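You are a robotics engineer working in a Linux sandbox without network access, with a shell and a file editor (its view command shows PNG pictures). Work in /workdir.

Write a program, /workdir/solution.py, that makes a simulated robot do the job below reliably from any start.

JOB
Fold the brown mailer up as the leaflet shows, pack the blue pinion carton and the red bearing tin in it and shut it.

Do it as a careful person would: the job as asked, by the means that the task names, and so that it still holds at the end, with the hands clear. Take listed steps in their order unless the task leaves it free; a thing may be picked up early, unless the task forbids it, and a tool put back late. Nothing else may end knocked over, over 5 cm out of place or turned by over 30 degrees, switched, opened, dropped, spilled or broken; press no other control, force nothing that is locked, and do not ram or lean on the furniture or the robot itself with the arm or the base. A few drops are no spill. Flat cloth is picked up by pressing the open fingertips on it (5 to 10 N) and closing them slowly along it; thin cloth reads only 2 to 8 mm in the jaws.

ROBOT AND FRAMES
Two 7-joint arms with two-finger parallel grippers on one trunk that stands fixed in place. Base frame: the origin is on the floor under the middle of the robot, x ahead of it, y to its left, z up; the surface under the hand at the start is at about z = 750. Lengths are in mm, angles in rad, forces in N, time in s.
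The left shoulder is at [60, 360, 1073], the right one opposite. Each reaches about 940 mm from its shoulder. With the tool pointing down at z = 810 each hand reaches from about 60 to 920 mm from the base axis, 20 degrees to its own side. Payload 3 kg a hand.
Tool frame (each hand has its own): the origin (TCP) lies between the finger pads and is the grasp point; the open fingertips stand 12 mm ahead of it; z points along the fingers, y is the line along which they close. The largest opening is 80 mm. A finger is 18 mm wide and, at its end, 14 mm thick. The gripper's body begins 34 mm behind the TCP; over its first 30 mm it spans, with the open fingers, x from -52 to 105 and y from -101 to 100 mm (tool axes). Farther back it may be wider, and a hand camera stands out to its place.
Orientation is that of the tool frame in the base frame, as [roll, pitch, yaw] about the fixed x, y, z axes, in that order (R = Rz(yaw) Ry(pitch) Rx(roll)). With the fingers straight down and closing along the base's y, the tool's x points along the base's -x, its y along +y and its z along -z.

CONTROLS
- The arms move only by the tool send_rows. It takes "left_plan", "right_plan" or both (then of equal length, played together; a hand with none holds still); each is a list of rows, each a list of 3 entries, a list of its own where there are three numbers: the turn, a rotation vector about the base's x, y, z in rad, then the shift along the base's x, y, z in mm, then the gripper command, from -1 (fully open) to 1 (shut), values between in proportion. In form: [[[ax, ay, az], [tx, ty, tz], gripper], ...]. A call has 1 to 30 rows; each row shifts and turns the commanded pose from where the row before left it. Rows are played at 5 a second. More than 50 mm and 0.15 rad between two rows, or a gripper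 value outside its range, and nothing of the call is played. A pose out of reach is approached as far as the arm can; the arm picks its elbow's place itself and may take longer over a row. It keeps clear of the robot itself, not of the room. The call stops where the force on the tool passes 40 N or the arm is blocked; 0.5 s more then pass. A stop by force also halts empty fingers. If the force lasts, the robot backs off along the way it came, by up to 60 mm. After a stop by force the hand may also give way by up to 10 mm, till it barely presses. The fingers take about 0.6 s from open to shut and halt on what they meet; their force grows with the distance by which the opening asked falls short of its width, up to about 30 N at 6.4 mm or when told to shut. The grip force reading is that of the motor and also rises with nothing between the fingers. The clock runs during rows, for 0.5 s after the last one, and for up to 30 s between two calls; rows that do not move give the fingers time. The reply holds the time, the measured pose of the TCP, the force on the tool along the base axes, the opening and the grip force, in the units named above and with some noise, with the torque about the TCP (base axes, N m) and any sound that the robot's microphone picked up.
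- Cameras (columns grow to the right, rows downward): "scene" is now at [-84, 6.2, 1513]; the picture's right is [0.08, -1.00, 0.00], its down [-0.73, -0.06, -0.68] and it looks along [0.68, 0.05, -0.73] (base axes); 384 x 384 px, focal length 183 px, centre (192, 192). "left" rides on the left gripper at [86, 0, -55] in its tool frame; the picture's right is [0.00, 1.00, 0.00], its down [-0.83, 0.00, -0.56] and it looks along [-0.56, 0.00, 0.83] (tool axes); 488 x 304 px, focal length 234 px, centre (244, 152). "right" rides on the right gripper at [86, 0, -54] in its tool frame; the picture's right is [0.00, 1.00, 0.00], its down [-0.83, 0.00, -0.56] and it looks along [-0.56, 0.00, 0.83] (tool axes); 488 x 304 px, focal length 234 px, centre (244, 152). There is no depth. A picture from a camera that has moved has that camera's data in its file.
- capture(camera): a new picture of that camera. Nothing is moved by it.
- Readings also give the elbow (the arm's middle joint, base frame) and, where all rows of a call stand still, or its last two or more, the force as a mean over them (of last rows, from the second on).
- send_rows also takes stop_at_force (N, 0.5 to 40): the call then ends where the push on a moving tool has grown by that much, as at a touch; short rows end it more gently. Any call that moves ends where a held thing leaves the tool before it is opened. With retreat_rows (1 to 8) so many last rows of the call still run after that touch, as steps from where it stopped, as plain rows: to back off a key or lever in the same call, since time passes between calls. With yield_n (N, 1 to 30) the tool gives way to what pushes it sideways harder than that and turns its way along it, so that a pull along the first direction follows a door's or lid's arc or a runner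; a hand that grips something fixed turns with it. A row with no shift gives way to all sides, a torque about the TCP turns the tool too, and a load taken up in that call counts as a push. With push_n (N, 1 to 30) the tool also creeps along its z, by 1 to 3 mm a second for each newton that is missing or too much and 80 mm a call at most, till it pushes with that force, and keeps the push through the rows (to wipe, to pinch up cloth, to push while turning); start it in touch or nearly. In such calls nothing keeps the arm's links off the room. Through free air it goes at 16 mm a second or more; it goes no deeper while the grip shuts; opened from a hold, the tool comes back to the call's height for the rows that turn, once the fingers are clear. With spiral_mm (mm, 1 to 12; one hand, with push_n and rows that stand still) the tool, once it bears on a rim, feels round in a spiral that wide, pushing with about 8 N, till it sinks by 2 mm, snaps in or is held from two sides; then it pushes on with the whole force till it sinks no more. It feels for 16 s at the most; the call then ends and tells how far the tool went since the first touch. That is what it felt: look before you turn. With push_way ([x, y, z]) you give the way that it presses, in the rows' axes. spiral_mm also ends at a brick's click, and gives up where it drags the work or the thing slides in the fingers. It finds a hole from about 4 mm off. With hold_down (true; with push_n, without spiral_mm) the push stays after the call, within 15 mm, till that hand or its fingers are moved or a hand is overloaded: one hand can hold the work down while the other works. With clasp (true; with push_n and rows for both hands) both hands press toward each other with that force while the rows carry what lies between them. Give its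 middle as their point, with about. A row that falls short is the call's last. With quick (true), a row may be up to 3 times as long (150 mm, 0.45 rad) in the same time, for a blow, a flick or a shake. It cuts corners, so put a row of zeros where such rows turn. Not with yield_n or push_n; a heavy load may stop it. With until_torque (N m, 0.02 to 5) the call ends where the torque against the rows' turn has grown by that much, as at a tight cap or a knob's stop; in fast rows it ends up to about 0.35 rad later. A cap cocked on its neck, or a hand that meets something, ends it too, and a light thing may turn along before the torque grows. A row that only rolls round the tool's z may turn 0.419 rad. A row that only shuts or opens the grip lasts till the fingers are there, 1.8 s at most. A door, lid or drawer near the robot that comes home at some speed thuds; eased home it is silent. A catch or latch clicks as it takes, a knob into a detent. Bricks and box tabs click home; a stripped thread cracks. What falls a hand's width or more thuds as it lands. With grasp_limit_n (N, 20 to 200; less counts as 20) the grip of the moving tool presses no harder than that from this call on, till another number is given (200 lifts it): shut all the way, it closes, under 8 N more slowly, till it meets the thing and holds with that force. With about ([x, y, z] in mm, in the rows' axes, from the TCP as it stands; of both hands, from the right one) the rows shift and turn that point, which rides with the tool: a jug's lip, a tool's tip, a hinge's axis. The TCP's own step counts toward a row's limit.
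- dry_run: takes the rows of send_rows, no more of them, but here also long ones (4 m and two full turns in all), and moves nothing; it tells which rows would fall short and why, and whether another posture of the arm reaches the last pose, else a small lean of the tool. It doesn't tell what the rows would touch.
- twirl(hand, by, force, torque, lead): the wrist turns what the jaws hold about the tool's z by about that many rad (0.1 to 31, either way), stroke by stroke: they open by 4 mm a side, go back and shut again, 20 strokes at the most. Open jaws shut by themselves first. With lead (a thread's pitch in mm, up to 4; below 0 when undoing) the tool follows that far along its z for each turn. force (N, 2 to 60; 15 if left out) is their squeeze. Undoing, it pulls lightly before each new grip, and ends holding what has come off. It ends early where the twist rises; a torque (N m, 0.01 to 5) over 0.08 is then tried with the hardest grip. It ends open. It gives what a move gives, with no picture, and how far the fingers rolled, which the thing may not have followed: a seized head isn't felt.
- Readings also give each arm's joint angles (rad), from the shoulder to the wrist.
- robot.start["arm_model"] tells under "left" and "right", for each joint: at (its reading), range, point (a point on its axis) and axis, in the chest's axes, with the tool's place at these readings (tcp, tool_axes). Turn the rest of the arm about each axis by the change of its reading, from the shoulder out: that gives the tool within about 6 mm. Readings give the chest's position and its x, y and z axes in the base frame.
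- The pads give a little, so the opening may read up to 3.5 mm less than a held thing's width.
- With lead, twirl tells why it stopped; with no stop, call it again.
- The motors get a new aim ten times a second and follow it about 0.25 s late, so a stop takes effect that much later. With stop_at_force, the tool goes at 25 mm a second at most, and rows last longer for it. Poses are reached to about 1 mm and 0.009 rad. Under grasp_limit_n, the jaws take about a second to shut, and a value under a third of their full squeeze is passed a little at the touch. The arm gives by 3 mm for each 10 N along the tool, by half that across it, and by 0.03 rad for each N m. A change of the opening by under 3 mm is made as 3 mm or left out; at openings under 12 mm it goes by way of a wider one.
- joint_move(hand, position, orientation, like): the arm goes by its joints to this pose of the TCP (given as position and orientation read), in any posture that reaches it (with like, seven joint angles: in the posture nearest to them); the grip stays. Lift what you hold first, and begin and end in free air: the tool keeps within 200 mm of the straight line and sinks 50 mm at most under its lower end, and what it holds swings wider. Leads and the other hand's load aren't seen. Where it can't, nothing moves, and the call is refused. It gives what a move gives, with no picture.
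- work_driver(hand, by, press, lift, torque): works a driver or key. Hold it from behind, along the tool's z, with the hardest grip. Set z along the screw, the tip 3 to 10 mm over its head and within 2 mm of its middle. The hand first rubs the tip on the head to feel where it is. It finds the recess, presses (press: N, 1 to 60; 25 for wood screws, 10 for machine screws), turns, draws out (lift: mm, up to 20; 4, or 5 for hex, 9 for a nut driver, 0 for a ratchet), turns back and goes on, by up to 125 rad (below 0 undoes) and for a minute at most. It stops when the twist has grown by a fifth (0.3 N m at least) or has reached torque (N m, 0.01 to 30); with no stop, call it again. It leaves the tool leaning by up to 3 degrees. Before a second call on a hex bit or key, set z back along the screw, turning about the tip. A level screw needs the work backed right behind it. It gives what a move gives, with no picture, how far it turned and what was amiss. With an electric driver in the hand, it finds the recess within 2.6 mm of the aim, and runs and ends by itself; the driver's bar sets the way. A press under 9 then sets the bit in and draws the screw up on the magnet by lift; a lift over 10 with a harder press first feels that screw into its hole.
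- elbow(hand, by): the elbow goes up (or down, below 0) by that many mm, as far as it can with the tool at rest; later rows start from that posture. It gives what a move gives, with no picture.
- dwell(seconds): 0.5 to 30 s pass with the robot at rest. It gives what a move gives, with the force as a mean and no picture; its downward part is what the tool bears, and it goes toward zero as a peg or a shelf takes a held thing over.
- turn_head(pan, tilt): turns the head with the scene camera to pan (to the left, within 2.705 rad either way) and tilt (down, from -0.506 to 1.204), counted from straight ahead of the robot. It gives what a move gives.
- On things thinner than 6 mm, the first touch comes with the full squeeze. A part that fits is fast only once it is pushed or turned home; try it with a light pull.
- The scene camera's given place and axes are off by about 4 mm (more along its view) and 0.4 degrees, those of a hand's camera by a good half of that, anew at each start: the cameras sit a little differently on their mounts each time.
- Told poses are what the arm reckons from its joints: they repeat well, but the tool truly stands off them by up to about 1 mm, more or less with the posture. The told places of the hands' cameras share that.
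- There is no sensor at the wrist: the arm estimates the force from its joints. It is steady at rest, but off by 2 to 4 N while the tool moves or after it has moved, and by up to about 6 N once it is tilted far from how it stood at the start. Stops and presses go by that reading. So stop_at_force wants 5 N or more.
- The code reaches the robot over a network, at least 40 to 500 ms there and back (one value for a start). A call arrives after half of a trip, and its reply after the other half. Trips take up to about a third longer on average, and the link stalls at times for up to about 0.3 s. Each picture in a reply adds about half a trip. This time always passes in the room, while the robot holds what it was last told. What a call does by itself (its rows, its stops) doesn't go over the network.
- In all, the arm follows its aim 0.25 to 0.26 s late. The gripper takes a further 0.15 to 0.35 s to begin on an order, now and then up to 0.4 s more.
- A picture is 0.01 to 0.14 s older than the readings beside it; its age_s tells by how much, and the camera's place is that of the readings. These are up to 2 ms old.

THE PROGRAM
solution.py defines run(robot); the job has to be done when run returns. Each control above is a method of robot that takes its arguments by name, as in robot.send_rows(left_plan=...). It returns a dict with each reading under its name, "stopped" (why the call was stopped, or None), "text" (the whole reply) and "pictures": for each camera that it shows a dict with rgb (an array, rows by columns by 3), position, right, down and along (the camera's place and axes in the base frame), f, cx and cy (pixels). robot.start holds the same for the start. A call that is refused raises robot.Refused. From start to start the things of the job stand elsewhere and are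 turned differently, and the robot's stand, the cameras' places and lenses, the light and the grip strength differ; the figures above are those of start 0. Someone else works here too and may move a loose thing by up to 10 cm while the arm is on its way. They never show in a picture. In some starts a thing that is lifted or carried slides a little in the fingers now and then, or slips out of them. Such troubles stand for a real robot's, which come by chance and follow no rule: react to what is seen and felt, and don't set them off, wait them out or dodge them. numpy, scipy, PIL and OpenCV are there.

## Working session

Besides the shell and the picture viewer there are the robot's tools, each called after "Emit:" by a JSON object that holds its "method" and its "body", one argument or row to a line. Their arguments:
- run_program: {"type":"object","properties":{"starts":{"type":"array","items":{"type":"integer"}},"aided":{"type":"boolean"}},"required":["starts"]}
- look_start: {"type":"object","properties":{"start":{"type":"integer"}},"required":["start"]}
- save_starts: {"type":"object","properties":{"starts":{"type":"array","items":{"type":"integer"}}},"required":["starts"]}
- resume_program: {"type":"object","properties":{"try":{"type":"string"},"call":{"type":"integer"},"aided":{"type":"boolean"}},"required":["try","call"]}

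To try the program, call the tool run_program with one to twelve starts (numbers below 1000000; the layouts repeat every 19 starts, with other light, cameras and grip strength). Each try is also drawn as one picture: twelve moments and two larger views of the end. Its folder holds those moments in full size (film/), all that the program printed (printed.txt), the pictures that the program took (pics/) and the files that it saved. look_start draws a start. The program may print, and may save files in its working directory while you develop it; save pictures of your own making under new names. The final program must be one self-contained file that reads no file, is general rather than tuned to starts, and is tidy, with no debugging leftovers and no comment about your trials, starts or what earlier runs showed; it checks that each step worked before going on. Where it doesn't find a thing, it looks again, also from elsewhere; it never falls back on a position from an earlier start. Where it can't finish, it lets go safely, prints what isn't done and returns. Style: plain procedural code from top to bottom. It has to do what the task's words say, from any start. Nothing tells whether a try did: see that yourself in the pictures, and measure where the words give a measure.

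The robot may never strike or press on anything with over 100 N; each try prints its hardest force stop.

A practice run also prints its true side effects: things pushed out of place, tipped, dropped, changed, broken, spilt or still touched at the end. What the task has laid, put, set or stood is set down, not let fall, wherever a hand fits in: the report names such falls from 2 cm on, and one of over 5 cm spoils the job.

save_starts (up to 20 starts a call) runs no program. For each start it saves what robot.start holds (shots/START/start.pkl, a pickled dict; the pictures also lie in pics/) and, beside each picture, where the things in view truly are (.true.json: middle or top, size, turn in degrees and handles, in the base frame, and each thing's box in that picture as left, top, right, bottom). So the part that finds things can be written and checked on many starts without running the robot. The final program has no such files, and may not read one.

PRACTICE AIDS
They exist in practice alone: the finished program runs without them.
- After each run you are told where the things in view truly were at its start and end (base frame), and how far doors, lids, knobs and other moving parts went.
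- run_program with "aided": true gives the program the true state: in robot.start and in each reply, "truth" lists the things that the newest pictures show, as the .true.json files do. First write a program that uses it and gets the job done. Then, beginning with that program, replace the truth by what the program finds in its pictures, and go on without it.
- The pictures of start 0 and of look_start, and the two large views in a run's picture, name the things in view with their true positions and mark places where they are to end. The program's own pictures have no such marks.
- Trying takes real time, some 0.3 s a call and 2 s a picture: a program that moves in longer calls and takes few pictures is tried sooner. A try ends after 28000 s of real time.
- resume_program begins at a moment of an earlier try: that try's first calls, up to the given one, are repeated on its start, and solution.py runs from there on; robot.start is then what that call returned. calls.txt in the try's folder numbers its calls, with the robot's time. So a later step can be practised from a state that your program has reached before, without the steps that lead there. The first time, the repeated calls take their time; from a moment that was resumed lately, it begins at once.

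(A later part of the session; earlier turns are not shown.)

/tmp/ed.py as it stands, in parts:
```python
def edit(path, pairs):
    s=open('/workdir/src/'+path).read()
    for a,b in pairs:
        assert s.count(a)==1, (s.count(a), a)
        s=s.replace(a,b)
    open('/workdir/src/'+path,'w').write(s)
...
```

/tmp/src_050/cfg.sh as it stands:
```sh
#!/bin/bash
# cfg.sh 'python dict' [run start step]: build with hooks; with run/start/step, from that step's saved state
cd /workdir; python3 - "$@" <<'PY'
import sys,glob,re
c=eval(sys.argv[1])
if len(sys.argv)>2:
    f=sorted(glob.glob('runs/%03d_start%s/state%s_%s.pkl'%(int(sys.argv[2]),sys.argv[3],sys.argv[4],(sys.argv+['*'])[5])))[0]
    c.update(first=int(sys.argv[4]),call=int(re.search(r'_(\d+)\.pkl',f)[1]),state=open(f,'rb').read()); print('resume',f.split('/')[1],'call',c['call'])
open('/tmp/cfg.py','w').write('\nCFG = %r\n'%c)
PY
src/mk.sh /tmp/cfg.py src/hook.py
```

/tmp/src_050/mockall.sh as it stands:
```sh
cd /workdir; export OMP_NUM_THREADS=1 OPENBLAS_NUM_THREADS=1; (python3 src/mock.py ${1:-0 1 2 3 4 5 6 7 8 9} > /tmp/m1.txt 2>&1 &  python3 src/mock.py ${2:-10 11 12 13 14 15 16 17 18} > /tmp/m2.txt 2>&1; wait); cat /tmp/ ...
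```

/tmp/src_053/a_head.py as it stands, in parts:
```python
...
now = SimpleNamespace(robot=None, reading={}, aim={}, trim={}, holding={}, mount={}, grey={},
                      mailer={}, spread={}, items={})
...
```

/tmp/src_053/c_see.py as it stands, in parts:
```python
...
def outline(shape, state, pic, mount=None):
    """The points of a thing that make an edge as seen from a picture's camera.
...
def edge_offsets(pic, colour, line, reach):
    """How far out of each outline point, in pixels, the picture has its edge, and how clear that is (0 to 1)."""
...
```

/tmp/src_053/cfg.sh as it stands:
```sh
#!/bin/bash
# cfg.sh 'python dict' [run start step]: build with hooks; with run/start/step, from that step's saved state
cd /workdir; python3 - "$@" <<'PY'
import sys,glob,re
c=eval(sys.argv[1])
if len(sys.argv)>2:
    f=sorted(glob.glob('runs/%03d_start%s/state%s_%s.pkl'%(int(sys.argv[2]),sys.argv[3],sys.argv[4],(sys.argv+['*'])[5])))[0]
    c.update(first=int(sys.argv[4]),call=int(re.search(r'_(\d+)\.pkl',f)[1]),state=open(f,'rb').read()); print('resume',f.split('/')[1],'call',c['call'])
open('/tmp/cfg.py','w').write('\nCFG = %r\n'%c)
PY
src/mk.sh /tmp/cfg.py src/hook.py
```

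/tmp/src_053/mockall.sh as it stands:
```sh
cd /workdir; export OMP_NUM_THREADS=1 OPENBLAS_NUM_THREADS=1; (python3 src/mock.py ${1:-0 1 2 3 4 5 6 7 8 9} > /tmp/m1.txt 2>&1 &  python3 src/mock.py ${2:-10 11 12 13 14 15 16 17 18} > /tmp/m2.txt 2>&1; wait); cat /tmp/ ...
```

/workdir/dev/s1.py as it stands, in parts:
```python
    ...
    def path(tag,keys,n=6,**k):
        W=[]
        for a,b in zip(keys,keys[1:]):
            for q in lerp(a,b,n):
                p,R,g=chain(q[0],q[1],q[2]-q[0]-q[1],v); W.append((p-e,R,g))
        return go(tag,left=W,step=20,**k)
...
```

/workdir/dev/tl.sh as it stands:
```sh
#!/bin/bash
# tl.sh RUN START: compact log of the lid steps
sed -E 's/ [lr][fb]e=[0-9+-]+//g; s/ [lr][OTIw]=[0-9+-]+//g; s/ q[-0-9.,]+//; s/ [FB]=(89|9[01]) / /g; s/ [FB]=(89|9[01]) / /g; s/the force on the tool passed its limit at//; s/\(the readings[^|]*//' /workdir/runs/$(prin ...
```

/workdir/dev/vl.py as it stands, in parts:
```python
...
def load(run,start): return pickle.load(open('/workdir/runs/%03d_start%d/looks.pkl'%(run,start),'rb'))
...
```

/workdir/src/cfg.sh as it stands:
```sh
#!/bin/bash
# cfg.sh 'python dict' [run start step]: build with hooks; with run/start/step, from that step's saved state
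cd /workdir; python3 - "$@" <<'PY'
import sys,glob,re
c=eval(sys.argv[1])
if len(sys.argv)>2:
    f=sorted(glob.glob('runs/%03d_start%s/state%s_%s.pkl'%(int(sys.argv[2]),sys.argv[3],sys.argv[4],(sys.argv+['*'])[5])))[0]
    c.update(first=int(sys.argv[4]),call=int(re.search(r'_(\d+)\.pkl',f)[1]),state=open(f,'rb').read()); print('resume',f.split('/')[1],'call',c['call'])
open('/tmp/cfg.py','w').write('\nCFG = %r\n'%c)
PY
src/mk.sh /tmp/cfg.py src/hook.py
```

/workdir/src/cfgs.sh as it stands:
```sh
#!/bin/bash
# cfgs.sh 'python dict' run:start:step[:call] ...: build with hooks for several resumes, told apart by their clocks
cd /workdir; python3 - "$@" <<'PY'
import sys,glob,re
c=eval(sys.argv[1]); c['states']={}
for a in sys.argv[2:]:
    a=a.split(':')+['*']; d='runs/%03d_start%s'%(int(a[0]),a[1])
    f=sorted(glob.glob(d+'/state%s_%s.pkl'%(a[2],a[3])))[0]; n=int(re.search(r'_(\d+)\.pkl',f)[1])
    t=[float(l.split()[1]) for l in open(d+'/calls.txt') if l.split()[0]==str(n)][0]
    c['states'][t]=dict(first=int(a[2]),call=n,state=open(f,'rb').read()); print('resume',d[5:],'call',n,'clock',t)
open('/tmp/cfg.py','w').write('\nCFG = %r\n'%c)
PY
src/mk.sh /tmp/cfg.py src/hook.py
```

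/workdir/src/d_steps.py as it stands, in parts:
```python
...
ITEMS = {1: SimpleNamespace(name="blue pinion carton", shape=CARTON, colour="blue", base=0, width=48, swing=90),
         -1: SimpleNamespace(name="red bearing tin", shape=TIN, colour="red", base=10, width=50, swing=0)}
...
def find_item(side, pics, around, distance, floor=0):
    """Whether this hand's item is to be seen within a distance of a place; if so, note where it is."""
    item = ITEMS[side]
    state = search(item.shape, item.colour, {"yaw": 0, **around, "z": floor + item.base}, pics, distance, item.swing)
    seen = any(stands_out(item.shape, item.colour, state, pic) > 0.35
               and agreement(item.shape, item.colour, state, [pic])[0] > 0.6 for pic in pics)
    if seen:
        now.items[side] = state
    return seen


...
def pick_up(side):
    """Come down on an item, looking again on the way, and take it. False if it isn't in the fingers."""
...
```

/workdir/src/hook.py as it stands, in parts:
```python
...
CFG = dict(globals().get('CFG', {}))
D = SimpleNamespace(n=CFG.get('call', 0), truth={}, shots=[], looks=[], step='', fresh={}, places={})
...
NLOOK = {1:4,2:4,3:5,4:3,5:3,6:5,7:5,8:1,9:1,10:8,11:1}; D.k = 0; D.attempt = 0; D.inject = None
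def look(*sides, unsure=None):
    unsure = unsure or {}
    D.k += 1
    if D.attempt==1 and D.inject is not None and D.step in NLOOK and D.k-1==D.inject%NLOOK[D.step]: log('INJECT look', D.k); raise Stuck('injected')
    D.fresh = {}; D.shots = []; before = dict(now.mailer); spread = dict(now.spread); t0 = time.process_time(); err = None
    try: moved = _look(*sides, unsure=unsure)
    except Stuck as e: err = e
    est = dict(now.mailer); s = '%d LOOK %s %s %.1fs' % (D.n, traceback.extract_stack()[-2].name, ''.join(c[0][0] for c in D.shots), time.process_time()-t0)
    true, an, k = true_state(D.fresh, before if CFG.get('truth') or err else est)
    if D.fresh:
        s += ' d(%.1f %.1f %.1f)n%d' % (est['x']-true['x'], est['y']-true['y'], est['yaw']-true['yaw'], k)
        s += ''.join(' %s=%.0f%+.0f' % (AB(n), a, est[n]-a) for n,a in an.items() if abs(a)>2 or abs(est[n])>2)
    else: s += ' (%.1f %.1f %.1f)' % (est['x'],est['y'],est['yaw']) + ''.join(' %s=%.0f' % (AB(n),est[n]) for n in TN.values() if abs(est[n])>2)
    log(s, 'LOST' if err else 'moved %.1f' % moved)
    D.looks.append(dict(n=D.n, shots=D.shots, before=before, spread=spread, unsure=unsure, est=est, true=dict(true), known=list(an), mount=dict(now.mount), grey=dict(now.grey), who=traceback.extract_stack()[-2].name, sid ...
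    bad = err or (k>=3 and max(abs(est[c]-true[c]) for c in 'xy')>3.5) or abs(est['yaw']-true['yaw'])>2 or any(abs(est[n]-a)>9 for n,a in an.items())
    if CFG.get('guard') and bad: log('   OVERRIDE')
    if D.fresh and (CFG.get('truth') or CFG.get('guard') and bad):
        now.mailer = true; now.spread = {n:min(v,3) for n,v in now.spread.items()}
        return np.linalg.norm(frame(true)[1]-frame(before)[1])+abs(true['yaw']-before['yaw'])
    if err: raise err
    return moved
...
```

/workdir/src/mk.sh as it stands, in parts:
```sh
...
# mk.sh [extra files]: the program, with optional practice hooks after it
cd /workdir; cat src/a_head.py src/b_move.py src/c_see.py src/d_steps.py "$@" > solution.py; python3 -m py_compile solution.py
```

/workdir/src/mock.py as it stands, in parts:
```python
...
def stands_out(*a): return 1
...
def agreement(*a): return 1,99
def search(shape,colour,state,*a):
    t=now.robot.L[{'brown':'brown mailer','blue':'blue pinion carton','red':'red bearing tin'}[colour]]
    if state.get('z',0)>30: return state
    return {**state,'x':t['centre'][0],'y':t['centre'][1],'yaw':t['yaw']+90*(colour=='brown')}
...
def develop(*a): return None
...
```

```bash
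cd /workdir; cat src/c_see.py
```

```text
# ---------------------------------------------------------------- seeing

def camera_of(pic, mount):
    """Axes (right, down, along) and place of a picture's camera, corrected by how it sits on its mount."""
    return pic.axes @ turn(mount[3:6], 1), pic.place + pic.axes @ mount[:3]


def project(pic, points, mount=None):
    R, place = camera_of(pic, now.mount[pic.camera] if mount is None else mount)
    seen = (points - place) @ R
    return seen[..., :2] / np.maximum(seen[..., 2:], 5) * pic.f + pic.centre


def sample(image, pixels):
    """Values of an image at pixels, given as an array of rows by columns by 2."""
    return cv2.remap(image, np.float32(pixels), None, cv2.INTER_LINEAR)


def in_view(pic, pixels):
    return sample(pic.clear, pixels[None])[0] > 0.99


def cover(pic, blocks, mount=None):
    """Mask of the pixels that convex blocks cover."""
    mask = np.zeros(pic.rgb.shape[:2], np.uint8)
    for corners in blocks:
        if ((corners - pic.place) @ pic.axes[:, 2]).min() > 5:
            pixels = np.clip(project(pic, corners, mount), -5000, 5000)
            cv2.fillConvexPoly(mask, cv2.convexHull(np.int32(pixels * 16)), 1, shift=4)
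    return mask


def chroma(rgb):
    """Warmth (red against blue) and greenness of each pixel, whatever its brightness."""
    r, g, b = np.moveaxis(np.log(cv2.GaussianBlur(np.float32(rgb), (0, 0), 0.8) + 4), 2, 0)
    return np.dstack([r - b, 2 * g - r - b])


def develop(camera, shot):
    """A picture with its camera's data, the pixels clear of the hands and maps of the three colours."""
    pic = SimpleNamespace(camera=camera, rgb=np.asarray(shot["rgb"]), place=vec(*shot["position"]), f=shot["f"],
                          axes=np.array([shot["right"], shot["down"], shot["along"]], float).T,
                          centre=vec(shot["cx"], shot["cy"]) - 0.5)
    hands = []
    for side, hand in HAND.items():
        p, R = measured(side)
        hands += [corners @ R.T + p for corners in hand_blocks(now.reading[hand + "_finger_gap"])]
    hidden = cv2.dilate(cover(pic, hands), np.ones((3, 3) if camera == "scene" else (15, 15), np.uint8))
    pic.clear = np.float32(np.pad(1 - hidden[3:-3, 3:-3], 3))
    tint = chroma(pic.rgb)
    warm, green = np.moveaxis(tint - table_tint(pic, tint), 2, 0)
    pic.light = np.log(cv2.GaussianBlur(np.float32(pic.rgb).mean(axis=2), (0, 0), 0.7) + 6)
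    pic.colour = {"brown": np.clip(warm / 0.5, 0, 1) * np.clip(3 - np.abs(green - 0.15 * warm) / 0.2, 0, 1),
                  "blue": np.clip(-warm / 0.7, 0, 1),
                  "red": np.clip(-green / 0.8, 0, 1) * np.clip(warm / 0.5, 0, 1)}
    return pic


def table_tint(pic, tint):
    """The colour cast of a camera: the commonest cool tint on the table, around the mailer once that is known."""
    x, y = (now.mailer["x"] + 140, now.mailer["y"]) if now.mailer else (600, 0)
    spots = block(x + np.arange(-200, 170, 6), y + np.arange(-280, 280, 6), (TABLE,))
    pixels = project(pic, spots)
    tints = sample(tint, pixels[None])[0][in_view(pic, pixels)]
    if len(tints) > 1500 or pic.camera not in now.grey:
        tints = tints if len(tints) > 100 else tint.reshape(-1, 2)
        cool = tints[np.abs(tints[:, 0] - np.percentile(tints[:, 0], 20)) < 0.15]
        now.grey[pic.camera] = np.median(cool, axis=0)
    return np.float32(now.grey[pic.camera])


def first_hit(shape, poses, place, rays):
    """For each ray from place: how far along it the thing begins, and with which part (-1: none)."""
    nearest, which = np.full(len(rays), np.inf), np.full(len(rays), -1)
    for index, (part, (R, t)) in enumerate(zip(shape.values(), poses)):
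        normals = part.planes[:, :3] @ R.T
        speed = rays @ normals.T + 1e-12
        reach = (part.planes[:, 3] - normals @ (place - t)) / speed
        enter = np.where(speed < 0, reach, 0).max(axis=1)
        hit = (enter < np.where(speed > 0, reach, np.inf).min(axis=1)) & (enter < nearest)
        nearest[hit], which[hit] = enter[hit], index
    return nearest, which


def outline(shape, state, pic, mount=None):
    """The points of a thing that make an edge as seen from a picture's camera.

    Gives for each its part, its place on that part and in the base frame, the way out of the part
    across the view, the last two also in the picture, and whether the background lies beyond it
    (free) rather than another part.
    """
    mount = now.mount[pic.camera] if mount is None else mount
    place = camera_of(pic, mount)[1]
    poses = placed(shape, state)
    parts = np.concatenate([np.full(len(part.rims), i) for i, part in enumerate(shape.values())])
    own = np.vstack([part.rims[:, 0] for part in shape.values()])
    rims = np.vstack([part.rims @ R.T + np.outer((1, 0, 0, 0), t) for part, (R, t) in zip(shape.values(), poses)])
    grazed = (((rims[:, :1] - place) * rims[:, 2:]).sum(axis=2)).prod(axis=1) < 0
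    parts, own, (points, along, normal, face) = parts[grazed], own[grazed], np.moveaxis(rims[grazed], 1, 0)
    rays = points - place
    out = unit(np.cross(rays, along))
    out *= np.sign((out * (normal + face)).sum(axis=1))[:, None]
    aside = out * np.linalg.norm(rays, axis=1, keepdims=True) / pic.f
    depth = first_hit(shape, poses, place, rays - 0.3 * aside)[0]
    beyond, other = first_hit(shape, poses, place, rays + 1.5 * aside)
    free = (other < 0) & (first_hit(shape, poses, place, rays + 4 * aside)[1] < 0)
    flush = np.abs((np.array([R[:, 2] for R, _ in poses])[other] * face).sum(axis=1)) > 0.9
    keep = (depth > 0.985) & (free | (other >= 0) & (beyond > 0.985) & ~(flush & (beyond < 1.03)))
    pixels = project(pic, points[keep], mount)
    return SimpleNamespace(parts=parts[keep], own=own[keep], points=points[keep], out=out[keep], free=free[keep],
                           pixels=pixels, across=unit(project(pic, (points + out)[keep], mount) - pixels))


def edge_offsets(pic, colour, line, reach):
    """How far out of each outline point, in pixels, the picture has its edge, and how clear that is (0 to 1)."""
    steps = np.arange(-reach - 2, reach + 2.1, 0.5)
    pixels = line.pixels[:, None] + steps[:, None] * line.across[:, None]
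    tone, light, clear = (sample(image, pixels) for image in (pic.colour[colour], pic.light, pic.clear))
    strength = np.where(line.free[:, None], (tone[:, :-6] - tone[:, 6:]) / 0.5,
                        np.abs(light[:, 1:-5] - light[:, 5:-1]) / 0.4)
    strength *= np.minimum(clear[:, :-6], clear[:, 6:]) > 0.99
    left, middle, right = strength[:, :-2], strength[:, 1:-1], strength[:, 2:]
    steps = steps[4:-4]
    peaks = np.minimum(middle, 1) * (middle >= left) * (middle > right) * np.exp(-0.7 * (steps / reach) ** 2)
    best = np.arange(len(peaks)), peaks.argmax(axis=1)
    bend = np.maximum(2 * middle[best] - left[best] - right[best], 1e-3)
    offsets = steps[best[1]] + np.clip(0.25 * (right[best] - left[best]) / bend, -0.25, 0.25)
    return offsets, np.clip((np.minimum(middle[best], 1) - 0.2) / 0.8, 0, 1) * (peaks[best] > 0)


def agreement(shape, colour, state, pics):
    """The share of a thing's outline that the pictures bear out, and its length.

    Only the outline against a background of another colour counts.
    """
    found = []
    for pic in pics:
        line = outline(shape, state, pic)
        offsets, clarity = edge_offsets(pic, colour, line, 3)
        met = (np.abs(offsets) < 2) & (clarity > 0.15)
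        alike = sample(pic.colour[colour], line.pixels + vec(-4, 4, 10)[:, None, None] * line.across).min(axis=0) > 0.5
        found += list(met[line.free & in_view(pic, line.pixels) & (met | ~alike)])
    return sum(found) / max(len(found), 20), len(found)


def refine(shape, colour, state, pics, spread, calibrate=False, reaches=(14, 10, 7, 5, 3, 3, 2)):
    """Least squares fit of a thing's edges to the pictures.

    spread tells for each entry of state how far it may be off. With calibrate, the place, turn
    and edge bias of each camera are fitted too. Gives the new state.
    """
    names = list(spread)
    cameras = sorted({pic.camera for pic in pics}) if calibrate else []
    scale = np.r_[list(spread.values()), [2.5, 2.5, 2.5, 0.25, 0.25, 0.25, 0.5] * len(cameras)]
    change = np.zeros(len(scale))

    def unpack(change):
        moved = {**state, **{name: state[name] + d for name, d in zip(names, change)}}
        return moved, {**now.mount, **dict(zip(cameras, change[len(names):].reshape(-1, 7)))}

    def shifts(change, lines):
        moved, mounts = unpack(change)
        R, t = map(np.array, zip(*placed(shape, moved)))
        result = []
        for pic, line in zip(pics, lines):
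            points = np.einsum("nij,nj->ni", R[line.parts], line.own) + t[line.parts]
            pixels = project(pic, points, mounts[pic.camera])
            result.append(((pixels - line.pixels) * line.across).sum(axis=1) + mounts[pic.camera][6] * line.free)
        return np.concatenate(result)

    for reach in reaches:
        moved, mounts = unpack(change)
        lines = [outline(shape, moved, pic, mounts[pic.camera]) for pic in pics]
        offsets, clarity = np.hstack([edge_offsets(pic, colour, line, reach) for pic, line in zip(pics, lines)])
        trust = clarity * np.where(np.concatenate([line.free for line in lines]), 1, 0.15 * (reach <= 5))
        base = shifts(change, lines)
        slopes = np.array([(shifts(change + 0.1 * d, lines) - base) / 0.1 for d in np.eye(len(scale))]).T
        step = np.zeros(len(scale))
        for _ in range(5):
            weight = trust / (1 + ((offsets - base - slopes @ step) / (0.3 * reach)) ** 2) / (0.5 + 0.4 * reach) ** 2
            step = np.linalg.solve(slopes.T * weight @ slopes + np.diag(scale ** -2.0),
                                   slopes.T * weight @ (offsets - base) - change / scale ** 2)
        change = change + step
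    moved, now.mount = unpack(change)
    return moved


def search(shape, colour, state, pics, distance, swing):
    """The best fit of a thing anywhere within a distance and a swing of state."""
    origin = frame(state)[1]
    shifts = np.arange(-distance, distance + 1, 8)
    grid = block(shifts, shifts, (0,))
    yaws = np.arange(-swing, swing + 1, 5)
    scores = np.zeros((len(yaws), len(grid)))
    for pic in pics:
        line = outline(shape, state, pic)
        chosen = np.flatnonzero(line.free)[::1 + line.free.sum() // 80]
        for row, yaw in zip(scores, yaws):
            inside, outside = (project(pic, (line.points + by * line.out - origin)[chosen] @ turn(Z, yaw).T
                                       + origin + grid[:, None]) for by in (-8, 8))
            row += ((sample(pic.colour[colour], inside) - sample(pic.colour[colour], outside))
                    * sample(pic.clear, inside) * sample(pic.clear, outside)).sum(axis=1)
    guesses = [state]
    for _ in range(3):
        turned, spot = np.unravel_index(scores.argmax(), scores.shape)
        scores[:, np.linalg.norm(grid - grid[spot], axis=1) < 30] = -np.inf
        guesses.append({**state, "x": state["x"] + grid[spot, 0], "y": state["y"] + grid[spot, 1],
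                        "yaw": state["yaw"] + yaws[turned]})
    fits = [refine(shape, colour, guess, pics, {"x": 10, "y": 10, "yaw": 6 if swing else 0.01}) for guess in guesses]
    return max(fits, key=lambda fit: sum(np.prod(agreement(shape, colour, fit, [pic])) for pic in pics))


def silhouette(shape, state, pic):
    return cover(pic, [part.corners @ R.T + t for part, (R, t) in zip(shape.values(), placed(shape, state))])


def fold_score(state, pics):
    """How well the mailer in this state fills the brown of the pictures and nothing else."""
    return sum(float((silhouette(MAILER, state, pic) * pic.clear * (pic.colour["brown"] - 0.45)).sum()) for pic in pics)


def stands_out(shape, colour, state, pic):
    """By how much a thing's place in a picture has more of its colour than the band round it (0 to 1)."""
    inside = silhouette(shape, state, pic)
    width = 2 * int(0.15 * np.sqrt(inside.sum())) + 5
    band = cv2.dilate(inside, np.ones((width, width), np.uint8)) - inside
    inner, outer = ((mask * pic.clear * pic.colour[colour]).sum() / max((mask * pic.clear).sum(), 150)
                    for mask in (inside, band))
    return inner - outer


def pictures(*cameras):
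    return [develop(camera, call("capture", camera=camera)["pictures"][camera]) for camera in cameras]


def expect(folds, spread=8):
    """Note the angles that a step should have left, and how far off they may be."""
    now.mailer.update(folds)
    now.spread.update(dict.fromkeys(folds, spread))


def fit_mailer(state, pics, unsure):
    """Fit place and folds; unsure gives the range of angles to try for folds that may not have come off."""
    if unsure:
        state = refine(MAILER, "brown", state, pics, {"x": 3, "y": 3, "yaw": 2}, reaches=(7, 4))
    for name, (low, high) in list(unsure.items()) * min(len(unsure), 2):
        tries = [{**state, name: angle} for angle in range(low, high + 1, 4)]
        state = max(tries, key=lambda s: fold_score(s, pics) - abs(s[name] - now.mailer[name]))
    return refine(MAILER, "brown", state, pics, {"x": 5, "y": 5, "yaw": 3, **now.spread, **dict.fromkeys(unsure, 6)})


def sure_parts(unsure):
    """The mailer without the panels that may stand anyhow, and without what hangs on them."""
    shape = {}
    for name, part in MAILER.items():
        if np.ptp(unsure.get(name, 0)) < 45 and part.parent in (None, *shape):
            shape[name] = part
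    return shape


def look(*sides, unsure=None):
    """Fit the mailer to new pictures from these hands. Gives how far it is from where it was thought to be."""
    unsure = unsure or {}
    pics = pictures(*[HAND[side] for side in sides])
    state = fit_mailer(now.mailer, pics, unsure)
    for more, shape in ((["scene"], sure_parts(unsure)), (HAND.values(), MAILER), (None, None)):
        share, length = agreement(MAILER, "brown", state, pics)
        if share > 0.72 and length > 25:
            break
        if more is None:
            raise Stuck("the mailer cannot be made out in the pictures")
        pics += pictures(*more)
        state = search(shape, "brown", now.mailer, pics, 130, 45)
        state = fit_mailer(fit_mailer(state, pics, unsure), pics, unsure)
    moved = np.linalg.norm(frame(state)[1] - frame(now.mailer)[1]) + abs(state["yaw"] - now.mailer["yaw"])
    now.mailer = state
    now.spread = {name: min(spread, 3) for name, spread in {**now.spread, **dict.fromkeys(unsure, 3)}.items()}
    return moved


def glance(side, panel):
    """How far a panel of the held mailer has come off the table, from a close picture."""
    pics = pictures(HAND[side])
    fits = [refine(MAILER, "brown", {**now.mailer, panel: angle}, pics, {"x": 1.5, "y": 1.5, "yaw": 0.4, panel: 5},
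                   reaches=(10, 7, 5, 3)) for angle in range(0, 49, 8)]
    expect({panel: max(fits, key=lambda fit: fold_score(fit, pics))[panel]}, 3)
    return now.mailer[panel]
```

```bash
cd /workdir; cat > /tmp/t.py <<'E'
import pickle,numpy as np,sys,glob
exec(''.join(open('/workdir/src/%s.py'%n).read() for n in('a_head','b_move','c_see','d_steps')))
np.set_printoptions(precision=2,suppress=True,linewidth=200)
L=pickle.load(open('runs/053_start130/looks.pkl','rb'))
ims=[]
for l in L:
    if l['who']=='item' and l['n'] in(539,541,663):
        ims.append(l['shots'][0][1]['rgb'])
cv2.imwrite('/tmp/v.png',np.hstack(ims)[:,:,::-1])
E
python3 /tmp/t.py; ls dev
```

```text
arm.py
cl.sh
e1.py
e10.py
e11.py
e12.py
e13.py
e14.py
e15.py
e16.py
e17.py
e18.py
e19.py
e2.py
e20.py
e3.py
e4.py
e5.py
e6.py
e7.py
e8.py
e9.py
geo.py
jshift.py
l.sh
l2.sh
lay.py
lib.py
lost.py
lost2.py
mk.sh
mock.py
model.py
mont.py
poses.json
s1.py
s2.py
s3.py
seat.py
sum.sh
tl.sh
vl.py
```

View /tmp/v.png

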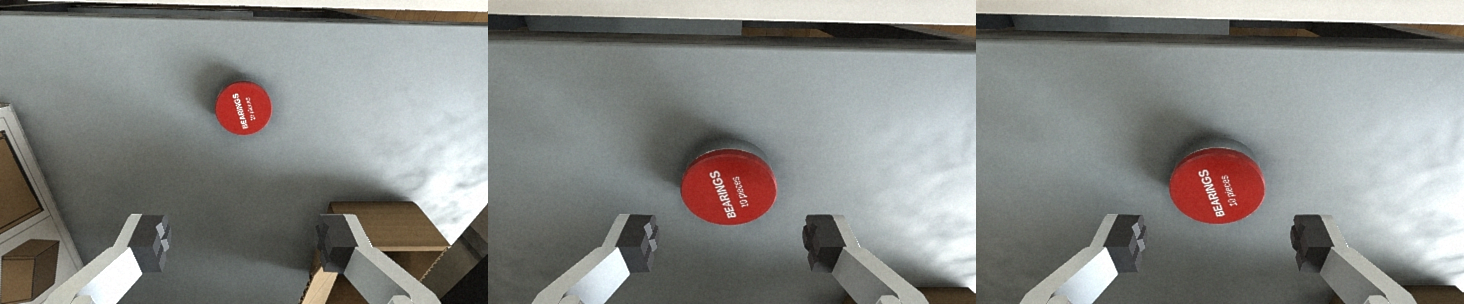

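```bash
cd /workdir; cat > /tmp/t.py <<'E'
import pickle,numpy as np,sys,glob,os
exec(''.join(open('/workdir/src/%s.py'%n).read() for n in('a_head','b_move','c_see','d_steps')))
np.set_printoptions(precision=2,suppress=True,linewidth=200)
rows=[]
for d in sorted(glob.glob('runs/04[689]_*')+glob.glob('runs/05*_*')):
    if not os.path.exists(d+'/looks.pkl'): continue
    for l in pickle.load(open(d+'/looks.pkl','rb')):
        if l['who']!='item' or l['distance']!=24: continue
        now.mailer=l['before']; now.mount=l['mount']; now.grey=dict(l['grey'])
        c,shot,now.reading=l['shots'][0]; pic=develop(c,shot); it=ITEMS[l['side']]
        st=search(it.shape,it.colour,{'yaw':0,**l['around'],'z':it.base},[pic],24,it.swing)
        t=l['true']; err=np.hypot(st['x']-t['centre'][0],st['y']-t['centre'][1]) if t else -1
        line=outline(it.shape,st,pic); off,cl=edge_offsets(pic,it.colour,line,3)
        rows.append((it.colour,pic.place[2]>900,d[5:],l['n'],stands_out(it.shape,it.colour,st,pic),agreement(it.shape,it.colour,st,[pic])[0],err,np.median(off[line.free]),np.percentile(np.abs(off[line.free]),80)))
for col in('red','blue'):
  for far in(True,False):
    R=[r for r in rows if r[0]==col and r[1]==far]; A=np.array([r[4:] for r in R])
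    print(col,'far' if far else 'near',len(R)); print(np.percentile(A,[0,5,25,50,95,100],axis=0).T)
    print([(r[2],r[3],round(r[5],2)) for r in sorted(R,key=lambda r:r[5])[:12]])
E
time python3 /tmp/t.py
```

```text
red far 58
[[ 0.85  0.85  0.86  0.86  0.88  0.89]
 [ 1.    1.    1.    1.    1.    1.  ]
 [ 0.13  0.22  0.5   0.92  1.77  1.94]
 [-0.61 -0.5  -0.34 -0.22 -0.11 -0.08]
 [ 0.29  0.32  0.39  0.46  0.67  0.72]]
[('046_start20', 348, np.float64(1.0)), ('046_start21', 376, np.float64(1.0)), ('046_start23', 366, np.float64(1.0)), ('046_start28', 418, np.float64(1.0)), ('046_start29', 352, np.float64(1.0)), ('046_start3', 370, np.float64(1.0)), ('046_start30', 352, np.float64(1.0)), ('046_start33', 356, np.float64(1.0)), ('048_start24', 364, np.float64(1.0)), ('048_start35', 385, np.float64(1.0)), ('048_start36', 396, np.float64(1.0)), ('048_start37', 373, np.float64(1.0))]
red near 58
[[ 0.84  0.84  0.85  0.86  0.88  0.89]
 [ 0.5   0.56  0.94  1.    1.    1.  ]
 [ 0.12  0.57  0.94  1.14  1.95  2.23]
 [-1.92 -1.53 -1.2  -1.03 -0.71 -0.62]
 [ 0.81  0.89  1.11  1.27  2.52  2.99]]
[('053_start130', 541, np.float64(0.5)), ('053_start130', 635, np.float64(0.52)), ('053_start130', 583, np.float64(0.55)), ('053_start130', 569, np.float64(0.57)), ('053_start130', 611, np.float64(0.57)), ('053_start130', 555, np.float64(0.59)), ('053_start130', 597, np.float64(0.59)), ('053_start130', 649, np.float64(0.59)), ('053_start128', 527, np.float64(0.61)), ('053_start130', 663, np.float64(0.61)), ('053_start131', 527, np.float64(0.8)), ('048_start37', 375, np.float64(0.84))]
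blue far 56
[[ 0.64  0.69  0.73  0.74  0.79  0.81]
 [ 1.    1.    1.    1.    1.    1.  ]
 [ 0.24  0.4   0.74  1.05  1.93  2.64]
 [-0.42 -0.36 -0.27 -0.19  0.04  0.16]
 [ 0.33  0.36  0.46  0.54  0.81  0.94]]
[('046_start20', 324, np.float64(1.0)), ('046_start21', 352, np.float64(1.0)), ('046_start23', 342, np.float64(1.0)), ('046_start28', 394, np.float64(1.0)), ('046_start29', 328, np.float64(1.0)), ('046_start3', 346, np.float64(1.0)), ('046_start30', 328, np.float64(1.0)), ('046_start33', 332, np.float64(1.0)), ('048_start24', 340, np.float64(1.0)), ('048_start35', 347, np.float64(1.0)), ('048_start35', 361, np.float64(1.0)), ('048_start36', 355, np.float64(1.0))]
blue near 56
[[ 0.06  0.53  0.69  0.71  0.8   0.82]
 [ 0.12  0.67  1.    1.    1.    1.  ]
 [ 0.2   0.42  0.78  1.23 10.14 75.34]
 [-3.   -1.54 -0.96 -0.89 -0.43 -0.29]
 [ 0.47  0.58  0.92  1.15  2.28  3.  ]]
[('048_start35', 349, np.float64(0.12)), ('049_start104', 363, np.float64(0.2)), ('048_start53', 359, np.float64(0.31)), ('048_start36', 357, np.float64(0.79)), ('048_start36', 374, np.float64(0.82)), ('046_start23', 344, np.float64(0.97)), ('049_start104', 377, np.float64(0.97)), ('048_start35', 363, np.float64(0.98)), ('052_start119', 480, np.float64(0.98)), ('046_start20', 326, np.float64(1.0)), ('046_start21', 354, np.float64(1.0)), ('046_start28', 396, np.float64(1.0))]
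real	0m12.768s
user	0m10.014s
sys	0m1.294s
```

```bash
cd /workdir; cat > /tmp/e1.py <<'E'
exec(open('/tmp/ed.py').read())
edit('d_steps.py',[
('''    seen = any(stands_out(item.shape, item.colour, state, pic) > 0.35
               and agreement(item.shape, item.colour, state, [pic])[0] > 0.6 for pic in pics)
    if seen:
        now.items[side] = state
    return seen
''','''    for pic in pics:
        contrast = stands_out(item.shape, item.colour, state, pic)
        if contrast > 0.62 or contrast > 0.35 and agreement(item.shape, item.colour, state, [pic])[0] > 0.6:
            now.items[side] = state
            return True
    return False
'''),
])
E
python3 /tmp/e1.py; src/mockall.sh "10 11 12 13 14" "15 16 17 18"; src/cfgs.sh "{}" 53:126:11:708 53:127:11:681 53:126:11:677
```

```text
10 at 470 -15 fold_front:arms=31 approach:rJdev=-78 hold_floor:rJdev=-72 raise_side:arms=47 roll_side:arms=40 fold_wing:rJdev=-76
11 at 500 -40 pry:elbowcall=-1 pick_up:elbowcall=-1
12 at 468 -30 fold_front:arms=21 pry:arms=43 park:arms=17 fold_ear:rJdev=-91 fold_ear:arms=41 pry:shirt=-2 roll_side:shirt=2 roll_side:arms=48 pick_up:elbowcall=-1 pick_up:shirt=-1
13 at 474 -50 pry:shirt=2 pry:elbowcall=-1 fold_wing:rJdev=-107
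14 at 470 -55 fold_front:arms=23 park:arms=45 approach:rJdev=-89 hold_floor:rJdev=-70 pry:elbowcall=-1
15 at 500 50 fold_front:arms=18 pry:arms=45 park:arms=38 pry:elbowcall=-1 roll_side:elbowcall=-1 pick_up:shirt=2 park:rJdev=-73 fold_wing:wall=26
16 at 500 -40 hold_floor:arms=42 fold_front:arms=6 pry:elbowcall=-1 pry:arms=27 pick_up:shirt=-9
17 at 463 -60 fold_front:arms=12 pry:arms=36 park:arms=16 approach:rJdev=-91 pry:elbowcall=-1
18 at 468 -40 fold_front:arms=39 pick_up:shirt=-8
resume 053_start126 call 708 clock 1226.7
resume 053_start127 call 681 clock 1291.2
resume 053_start126 call 677 clock 1171.1
```

Emit:
{"method": "resume_program", "body": {
  "try": "053_start127",
  "call": 681,
  "aided": true
}}

```text
start 127: the program ran to its end; ended at 1482 s after 119 calls; force stops 3, the hardest at 40 N; side effects: none; picture: runs/054_start127/film.png
truly, at the start (base frame, mm): brown mailer middle [474.0, -69.0, 751.0], turned -83.0 degrees; blue pinion carton middle [568.0, 216.0, 759.0], turned -15.0 degrees; brown mailer inside top [478.0, -68.0, 753.0], turned -83.0 degrees; red bearing tin middle [614.0, -249.0, 758.0], turned -67.0 degrees; brown mailer right wall top middle [492.0, -216.0, 751.0], turned to -0.0 degrees (shut 90.0, open 0.0); brown mailer right inner wall middle [497.0, -248.0, 751.0], turned to -0.0 degrees (shut 90.0, open 0.0); brown mailer right outer wall middle [488.0, -182.0, 751.0], turned to -0.0 degrees (shut 90.0, open 0.0); brown mailer right front ear middle [407.0, -181.0, 751.0], turned to -0.0 degrees (shut 90.0, open 0.0); brown mailer right back ear middle [567.0, -160.0, 751.0], turned to 0.0 degrees (shut 90.0, open 0.0); yellow club t-shirt middle [561.0, 412.0, 802.0], its own corners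 (two of the hem, then the upper outer ends) [[681.0, 433.0, 805.0], [678.0, 368.0, 800.0], [591.0, 341.0, 801.0], [595.0, 484.0, 803.0]], the middle of its top edge [686.0, 412.0, 799.0], 27% lying open; brown mailer front wall middle [393.0, -79.0, 751.0], turned to 0.0 degrees (shut 90.0, open 0.0); folded yellow club t-shirt middle [581.0, 419.0, 781.0], turned -89.0 degrees; brown mailer left inner wall middle [451.0, 110.0, 751.0], turned to -0.0 degrees (shut 90.0, open 0.0); brown mailer back wall middle [555.0, -59.0, 751.0], turned to -0.0 degrees (shut 90.0, open 0.0); brown mailer right lid wing middle [647.0, -142.0, 751.0], turned to 0.0 degrees (shut 90.0, open 0.0); folded yellow club t-shirt middle [579.0, 411.0, 760.0], turned -91.0 degrees
truly, at the end (base frame, mm): brown mailer middle [482.0, -42.0, 751.0], turned -89.0 degrees; blue pinion carton middle [488.0, -21.0, 762.0], turned 3.0 degrees; brown mailer inside top [486.0, -42.0, 753.0], turned -89.0 degrees; red bearing tin middle [493.0, -77.0, 761.0], turned -153.0 degrees; brown mailer right front ear middle [445.0, -128.0, 785.0], turned to 76.4 degrees (shut 90.0, open 0.0); brown mailer front wall middle [423.0, -43.0, 781.0], turned to 74.9 degrees (shut 90.0, open 0.0); brown mailer left inner wall middle [480.0, 59.0, 818.0], turned to 67.4 degrees (shut 90.0, open 0.0); brown mailer left wall top middle [480.0, 84.0, 799.0], turned to 34.1 degrees (shut 90.0, open 0.0); brown mailer left front ear middle [443.0, 39.0, 785.0], turned to 85.7 degrees (shut 90.0, open 0.0); brown mailer right inner wall middle [485.0, -223.0, 752.0], turned to -0.0 degrees (shut 90.0, open 0.0); brown mailer right wall top middle [484.0, -190.0, 752.0], turned to -0.0 degrees (shut 90.0, open 0.0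); brown mailer right outer wall middle [484.0, -156.0, 752.0], turned to 0.1 degrees (shut 90.0, open 0.0); brown mailer left outer wall middle [480.0, 62.0, 774.0], turned to 46.7 degrees (shut 90.0, open 0.0); brown mailer right back ear middle [528.0, -125.0, 788.0], turned to 79.7 degrees (shut 90.0, open 0.0); brown mailer left back ear middle [525.0, 40.0, 788.0], turned to 87.1 degrees (shut 90.0, open 0.0); instruction sheet middle [435.0, -450.0, 750.0], its own corners [[323.0, -387.0, 750.0], [338.0, -535.0, 750.0], [547.0, -513.0, 750.0], [532.0, -366.0, 750.0]], 100% lying open
truly, parts that move: brown mailer right wall top turns from 90 (shut) to 0 (open) degrees: -0 at the start, -0 to -0 on the way, -0 at the end; brown mailer right inner wall turns from 90 (shut) to 0 (open) degrees: -0 at the start, -0 to -0 on the way, -0 at the end; brown mailer right outer wall turns from 90 (shut) to 0 (open) degrees: -0 at the start, -0 to 3.1 on the way, 0.1 at the end; brown mailer right front ear turns from 90 (shut) to 0 (open) degrees: -0 at the start, -0 to 152 on the way, 76.4 at the end; brown mailer right back ear turns from 90 (shut) to 0 (open) degrees: 0 at the start, 0 to 156.9 on the way, 79.7 at the end; brown mailer front wall turns from 90 (shut) to 0 (open) degrees: 0 at the start, 0 to 129.6 on the way, 74.9 at the end; brown mailer left inner wall turns from 90 (shut) to 0 (open) degrees: -0 at the start, -0 to 154.3 on the way, 67.4 at the end; brown mailer back wall turns from 90 (shut) to 0 (open) degrees: -0 at the start, -0 to 130.5 on the way, 62.8 at the end
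Trouble: the right arm finds no way to where it has to work.
Trouble: the mailer cannot be made out in the pictures.
Trouble: the mailer cannot be made out in the pictures.
Trouble: the mailer cannot be made out in the pictures.
Not done: finding the mailer, raising the front wall, bringing the blank within reach, raising the back wall, turning the right ears in, turning the left ears in, rolling the left side wall, rolling the right side wall, packing the pinion carton, packing the bearing tin, folding the lid's flaps, shutting the lid.
```

```bash
cd /workdir; head -5 runs/054_start127/log.txt | cut -c1-300; sed -n '1,3p;678,686p' runs/054_start127/calls.txt; wc -l runs/054_start127/calls.txt; sed -n '679,683p' runs/053_start127/calls.txt; paste <(cut -d' ' -f1,2,4 runs/053_start127/calls.txt) <(cut -d' ' -f1,2,4 runs/054_start127/calls.txt) | awk 'NR%40==0' | head -30
```

```text
== 0 finding the mailer call 0 t=1277
1 survey.J t=1280 r p[ 207. -384.  270.] F[ 0. -1. -1.] g80 q1.2,-0.6,-0.9,2.5,-0.5,1.0,-1.0 | L=-44 lfe=86 lbe=87 lO=47 lT=34 lI=67 rfe=76 rbe=80 | [ 218. -136.    1.] y1 t0
2 survey t=1282 r p[ 207. -384.  270.] F[ 0. -1. -1.] g80 | L=-44 lfe=86 lbe=87 lO=47 lT=34 lI=67 rfe=76 rbe=80 | [ 218. -136.    1.] y1 t0
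3 survey.J t=1284 l p[205. 196. 270.] F[ 1. -1. -3.] g80 q0.3,-0.3,-0.1,2.6,-0.1,0.9,-1.4 | lT=34 lI=67 rfe=76 rbe=80 | [ 218. -136.    1.] y1 t0
7 survey.J t=1294 l p[-60.  40. 270.] F[-0.  1. -0.] g80 q2.1,-0.1,-1.3,2.2,-0.2,0.9,0.9 | F=75 B=63 L=-44 lfe=86 lbe=87 lO=47 lT=34 lI=67 rfe=76 rbe=80 | [-5. -1.  1.] y2 t0
1 7.2 s joint_move
2 9.4 s joint_move
3 10.7 s dwell
678 1274.4 s joint_move
679 1276.0 s send_rows
680 1276.3 s capture
681 1276.8 s capture
682 1280.3 s joint_move
683 1281.5 s send_rows
684 1284.2 s joint_move
685 1284.5 s capture
686 1285.0 s capture
800 runs/054_start127/calls.txt
679 1290.4 s send_rows
680 1290.7 s capture
681 1291.2 s capture
682 1295.1 s joint_move
683 1297.3 s send_rows
40 77.2 send_rows	40 77.2 send_rows
80 145.9 send_rows	80 145.9 send_rows
120 202.0 send_rows	120 202.0 send_rows
160 265.4 send_rows	160 265.4 send_rows
200 364.4 send_rows	200 364.4 send_rows
240 445.2 send_rows	240 445.4 send_rows
280 525.4 joint_move	280 525.6 joint_move
320 590.7 capture	320 591.2 capture
360 679.0 send_rows	360 678.8 send_rows
400 753.7 capture	400 751.7 capture
440 840.9 send_rows	440 839.0 send_rows
480 914.0 joint_move	480 910.5 joint_move
520 975.5 joint_move	520 971.8 joint_move
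560 1034.8 capture	560 1031.3 capture
600 1123.2 send_rows	600 1114.7 send_rows
640 1209.1 send_rows	640 1197.4 send_rows
680 1290.7 capture	680 1276.3 capture
720 1377.6 joint_move	720 1347.0 dwell
760 1458.2 send_rows	760 1417.3 send_rows
800 1542.5 send_rows	800 1482.0 send_rows
```

View /workdir/runs/054_start127/film.png

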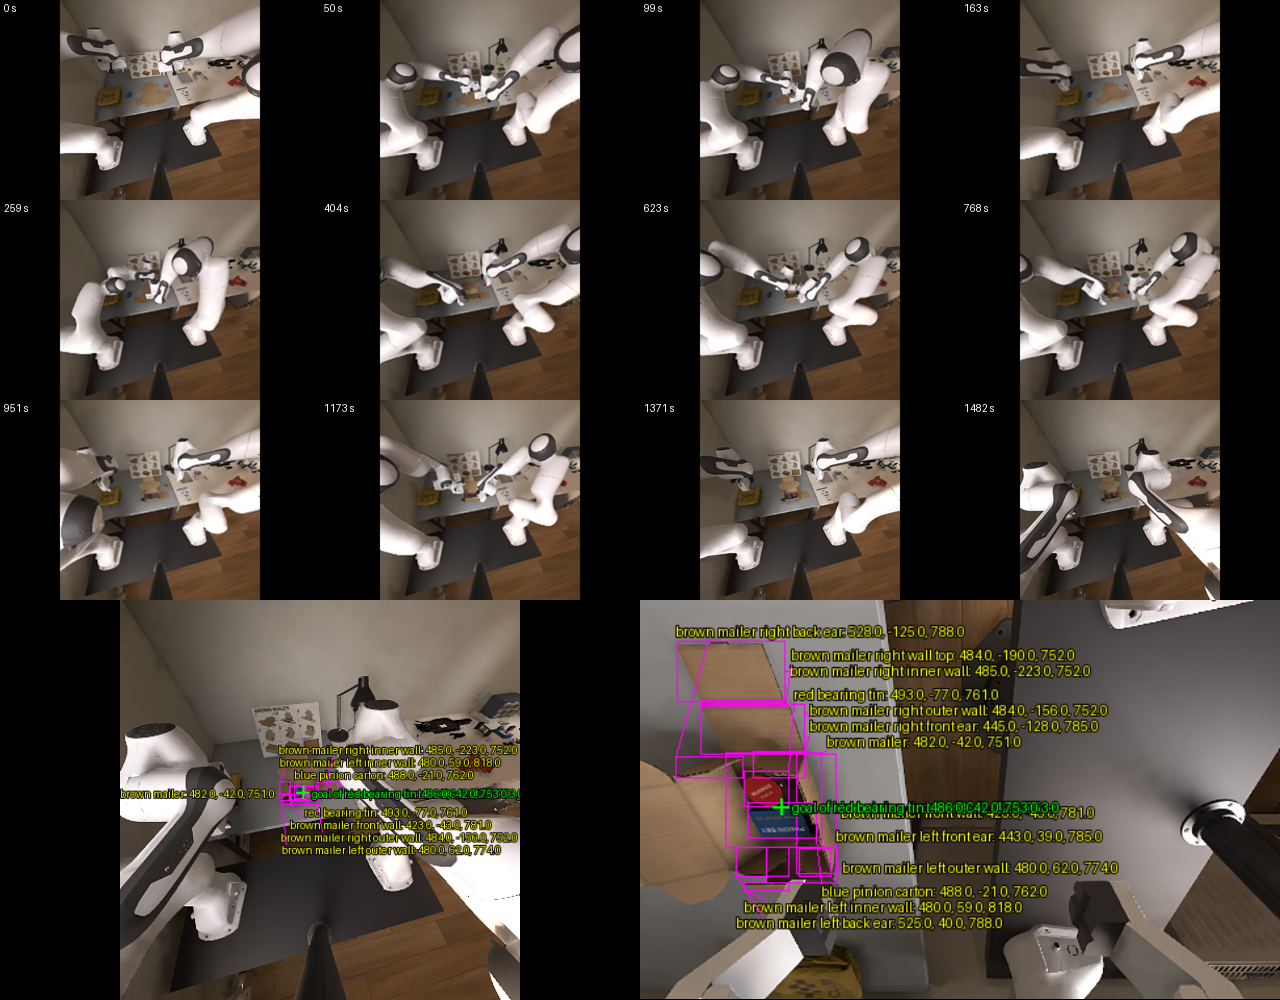

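```bash
cd /workdir; for d in runs/04[689]_* runs/05[123]_*; do n=$(grep -E "^[0-9]+ set_down t" $d/log.txt | grep -cE " g([0-9]|[12][0-9]|3[0-9]) "); p=$(grep -c "pick_up.J" $d/log.txt); s=$(grep SLIPPED $d/log.txt | awk '{printf "%s ",$3}'); [ $n -gt 0 -o $p -gt 2 ] && echo "$d lost=$n picks=$p slipped=$s"; done; grep -h SLIPPED runs/04[689]_*/log.txt runs/05[123]_*/log.txt | awk '{print ($3<0?-$3:$3)}' | sort -n | tail -12 | tr '\n' ' '
```

```text
runs/048_start35 lost=0 picks=3 slipped=0.0 0.3 
runs/048_start36 lost=1 picks=3 slipped=2.2 2.2 
runs/048_start44 lost=0 picks=3 slipped=0.3 4.4 
runs/048_start53 lost=1 picks=4 slipped=1.3 0.9 
runs/049_start104 lost=0 picks=3 slipped=2.1 0.3 
runs/053_start126 lost=1 picks=3 slipped=0.8 2.8 
runs/053_start127 lost=1 picks=3 slipped=0.0 2.1 
runs/053_start130 lost=0 picks=10 slipped=0.8 2.1 
3.2 3.2 3.4 3.5 3.7 3.8 3.9 4.2 4.3 4.4 4.5 5.0 
```

```bash
cd /workdir; for a in "48 36" "48 53" "48 44" "53 126" "53 127"; do set -- $a; echo "--- $a"; W=200 dev/tl.sh $1 $2 | sed -n '/== 8/,/== 10/p' | grep -E "ITEM|SHIFT|set_down|SLIPPED" | sed -E 's/ \|.*//' | cut -c1-130 | grep -B3 -A5 -E "set_down.* g([0-9]|[12][0-9]|3[0-9])( |$)"; done; cat runs/053_start126/printed.txt | head -30
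```

```text
--- 48 36
350 ITEM blue pinion carton [569.5 201.5   0.   21. ] ([569.0, 203.0, 759.0], 21.0, 0)
355 ITEM blue pinion carton [569.  201.6   0.   20.5] ([569.0, 203.0, 759.0], 21.0, 0)
357 ITEM blue pinion carton [569.5 202.    0.   20.8] ([569.0, 203.0, 759.0], 21.0, 0)
360 set_down t=610 l p[103. 269.  51.] F[-1.  0. -1.] g37 STOP stopped in row 3 (left hand): the held thing left the tool; the com
367 ITEM blue pinion carton [569.3 201.3   0.   19.8] ([569.0, 202.0, 759.0], 20.0, 0)
372 ITEM blue pinion carton [569.3 201.4   0.   19.8] ([569.0, 202.0, 759.0], 20.0, 0)
374 ITEM blue pinion carton [569.5 201.8   0.   19.8] ([569.0, 202.0, 759.0], 20.0, 0)
377 set_down t=634 l p[102. 268.  50.] F[-1.  0. -3.] g48
378 set_down t=635 l p[102. 268. 105.] F[-2. -0. -2.] g48
--- 48 53
340 ITEM blue pinion carton [642.6 332.6   0.   17.6] ([643.0, 332.0, 759.0], 18.0, 0)
343 set_down t=719 l p[145. 279.  51.] F[ 1.  1. -1.] g48
344 set_down t=720 l p[145. 279. 105.] F[ 1.  1. -1.] g48
345 set_down t=722 l p[ 57. 279. 106.] F[ 2.  0. -0.] g10 STOP stopped in row 5 (left hand): the held thing left the tool; the com
352 ITEM blue pinion carton [590.1 333.1   0.   11.4] ([590.0, 332.0, 759.0], 11.0, 0)
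357 ITEM blue pinion carton [589.5 332.9   0.   11.5] ([590.0, 332.0, 759.0], 11.0, 0)
358 SHIFT pick_up blue pinion carton [590. 332. 759.] [645. 350. 759.] 0
359 ITEM blue pinion carton None ([645.0, 350.0, 759.0], 12.0, 0)
366 ITEM blue pinion carton [645.5 350.9   0.   12. ] ([645.0, 350.0, 759.0], 12.0, 0)
--- 48 44
--- 53 126
502 ITEM blue pinion carton [526.3 243.1   0.  178.1] ([525.0, 243.0, 759.0], -1.0, 0)
507 ITEM blue pinion carton [524.9 243.5   0.  178.9] ([525.0, 243.0, 759.0], -1.0, 0)
509 ITEM blue pinion carton [524.8 243.4   0.  178.6] ([525.0, 243.0, 759.0], -1.0, 0)
512 set_down t=893 l p[ 49. 271.  51.] F[-1. -1. -1.] g21 STOP stopped in row 3 (left hand): the held thing left the tool; the com
519 ITEM blue pinion carton [526.7 246.2   0.  176.3] ([525.0, 246.0, 759.0], -4.0, 0)
524 ITEM blue pinion carton [525.  246.5   0.  176.5] ([525.0, 246.0, 759.0], -4.0, 0)
526 ITEM blue pinion carton [524.9 246.8   0.  176.1] ([525.0, 246.0, 759.0], -4.0, 0)
529 set_down t=918 l p[ 48. 274.  50.] F[-1. -1. -3.] g48
530 set_down t=919 l p[ 48. 274. 105.] F[-1. -2. -2.] g48
--- 53 127
528 ITEM red bearing tin [ 614.  -248.4   10.     0. ] ([614.0, -249.0, 758.0], -67.0, 0)
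530 ITEM red bearing tin [ 613.9 -248.    10.     0. ] ([614.0, -249.0, 758.0], -67.0, 0)
533 set_down t=992 r p[ 134. -198.   51.] F[ 1. -1. -1.] g49
534 set_down t=993 r p[ 134. -198.  105.] F[ 0.  0. -2.] g39 STOP stopped in row 4 (right hand): the held thing left the tool; the
541 ITEM red bearing tin [ 622.2 -249.    10.     0. ] ([621.0, -250.0, 758.0], -67.0, 0)
546 ITEM red bearing tin [ 621.1 -248.8   10.     0. ] ([621.0, -250.0, 758.0], -67.0, 0)
548 ITEM red bearing tin [ 620.8 -248.3   10.     0. ] ([621.0, -250.0, 758.0], -67.0, 0)
551 set_down t=1017 r p[ 141. -199.   50.] F[ 1. -2. -1.] g49
552 set_down t=1018 r p[ 140. -199.  106.] F[ 1. -1. -1.] g49
Trouble: injected.
Trouble: injected.
Trouble: injected.
Trouble: injected.
Trouble: injected.
Trouble: injected.
Trouble: injected.
Trouble: injected.
Trouble: injected.
Trouble: injected.
Trouble: the hold on the box was lost before the tuck was in.
Trouble: injected.
Trouble: the hold on the box was lost before the tuck was in.
Trouble: the hold on the box was lost before the tuck was in.
Not done: shutting the lid.
```

```bash
cd /workdir; python3 - <<'E'
exec(open('/tmp/ed.py').read())
edit('hook.py',[("D.step in NLOOK and D.k-1","D.step in CFG.get('steps',NLOOK) and D.k-1")])
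E
cat > src/inj.sh <<'E'
#!/bin/bash
# inj.sh '{start:k,...}' '[steps]' : build with injections
cd /workdir; c=$(python3 -c "
import sys; sys.path[:0]=['dev']
from lay import L
print(repr({'inject':{tuple(L[s%19]['brown mailer']['centre'][:2]):k for s,k in $1.items()},'steps':$2}))"); echo "$c"; src/cfg.sh "$c"
E
chmod +x src/inj.sh; src/inj.sh '{133:7,135:7,137:7,139:7,141:7,143:7}' '[10]'
```

```text
{'inject': {(379.0, -49.0): 7, (555.0, 49.0): 7, (456.0, 66.0): 7, (526.0, -29.0): 7, (544.0, 1.0): 7, (470.0, 17.0): 7}, 'steps': [10]}
```

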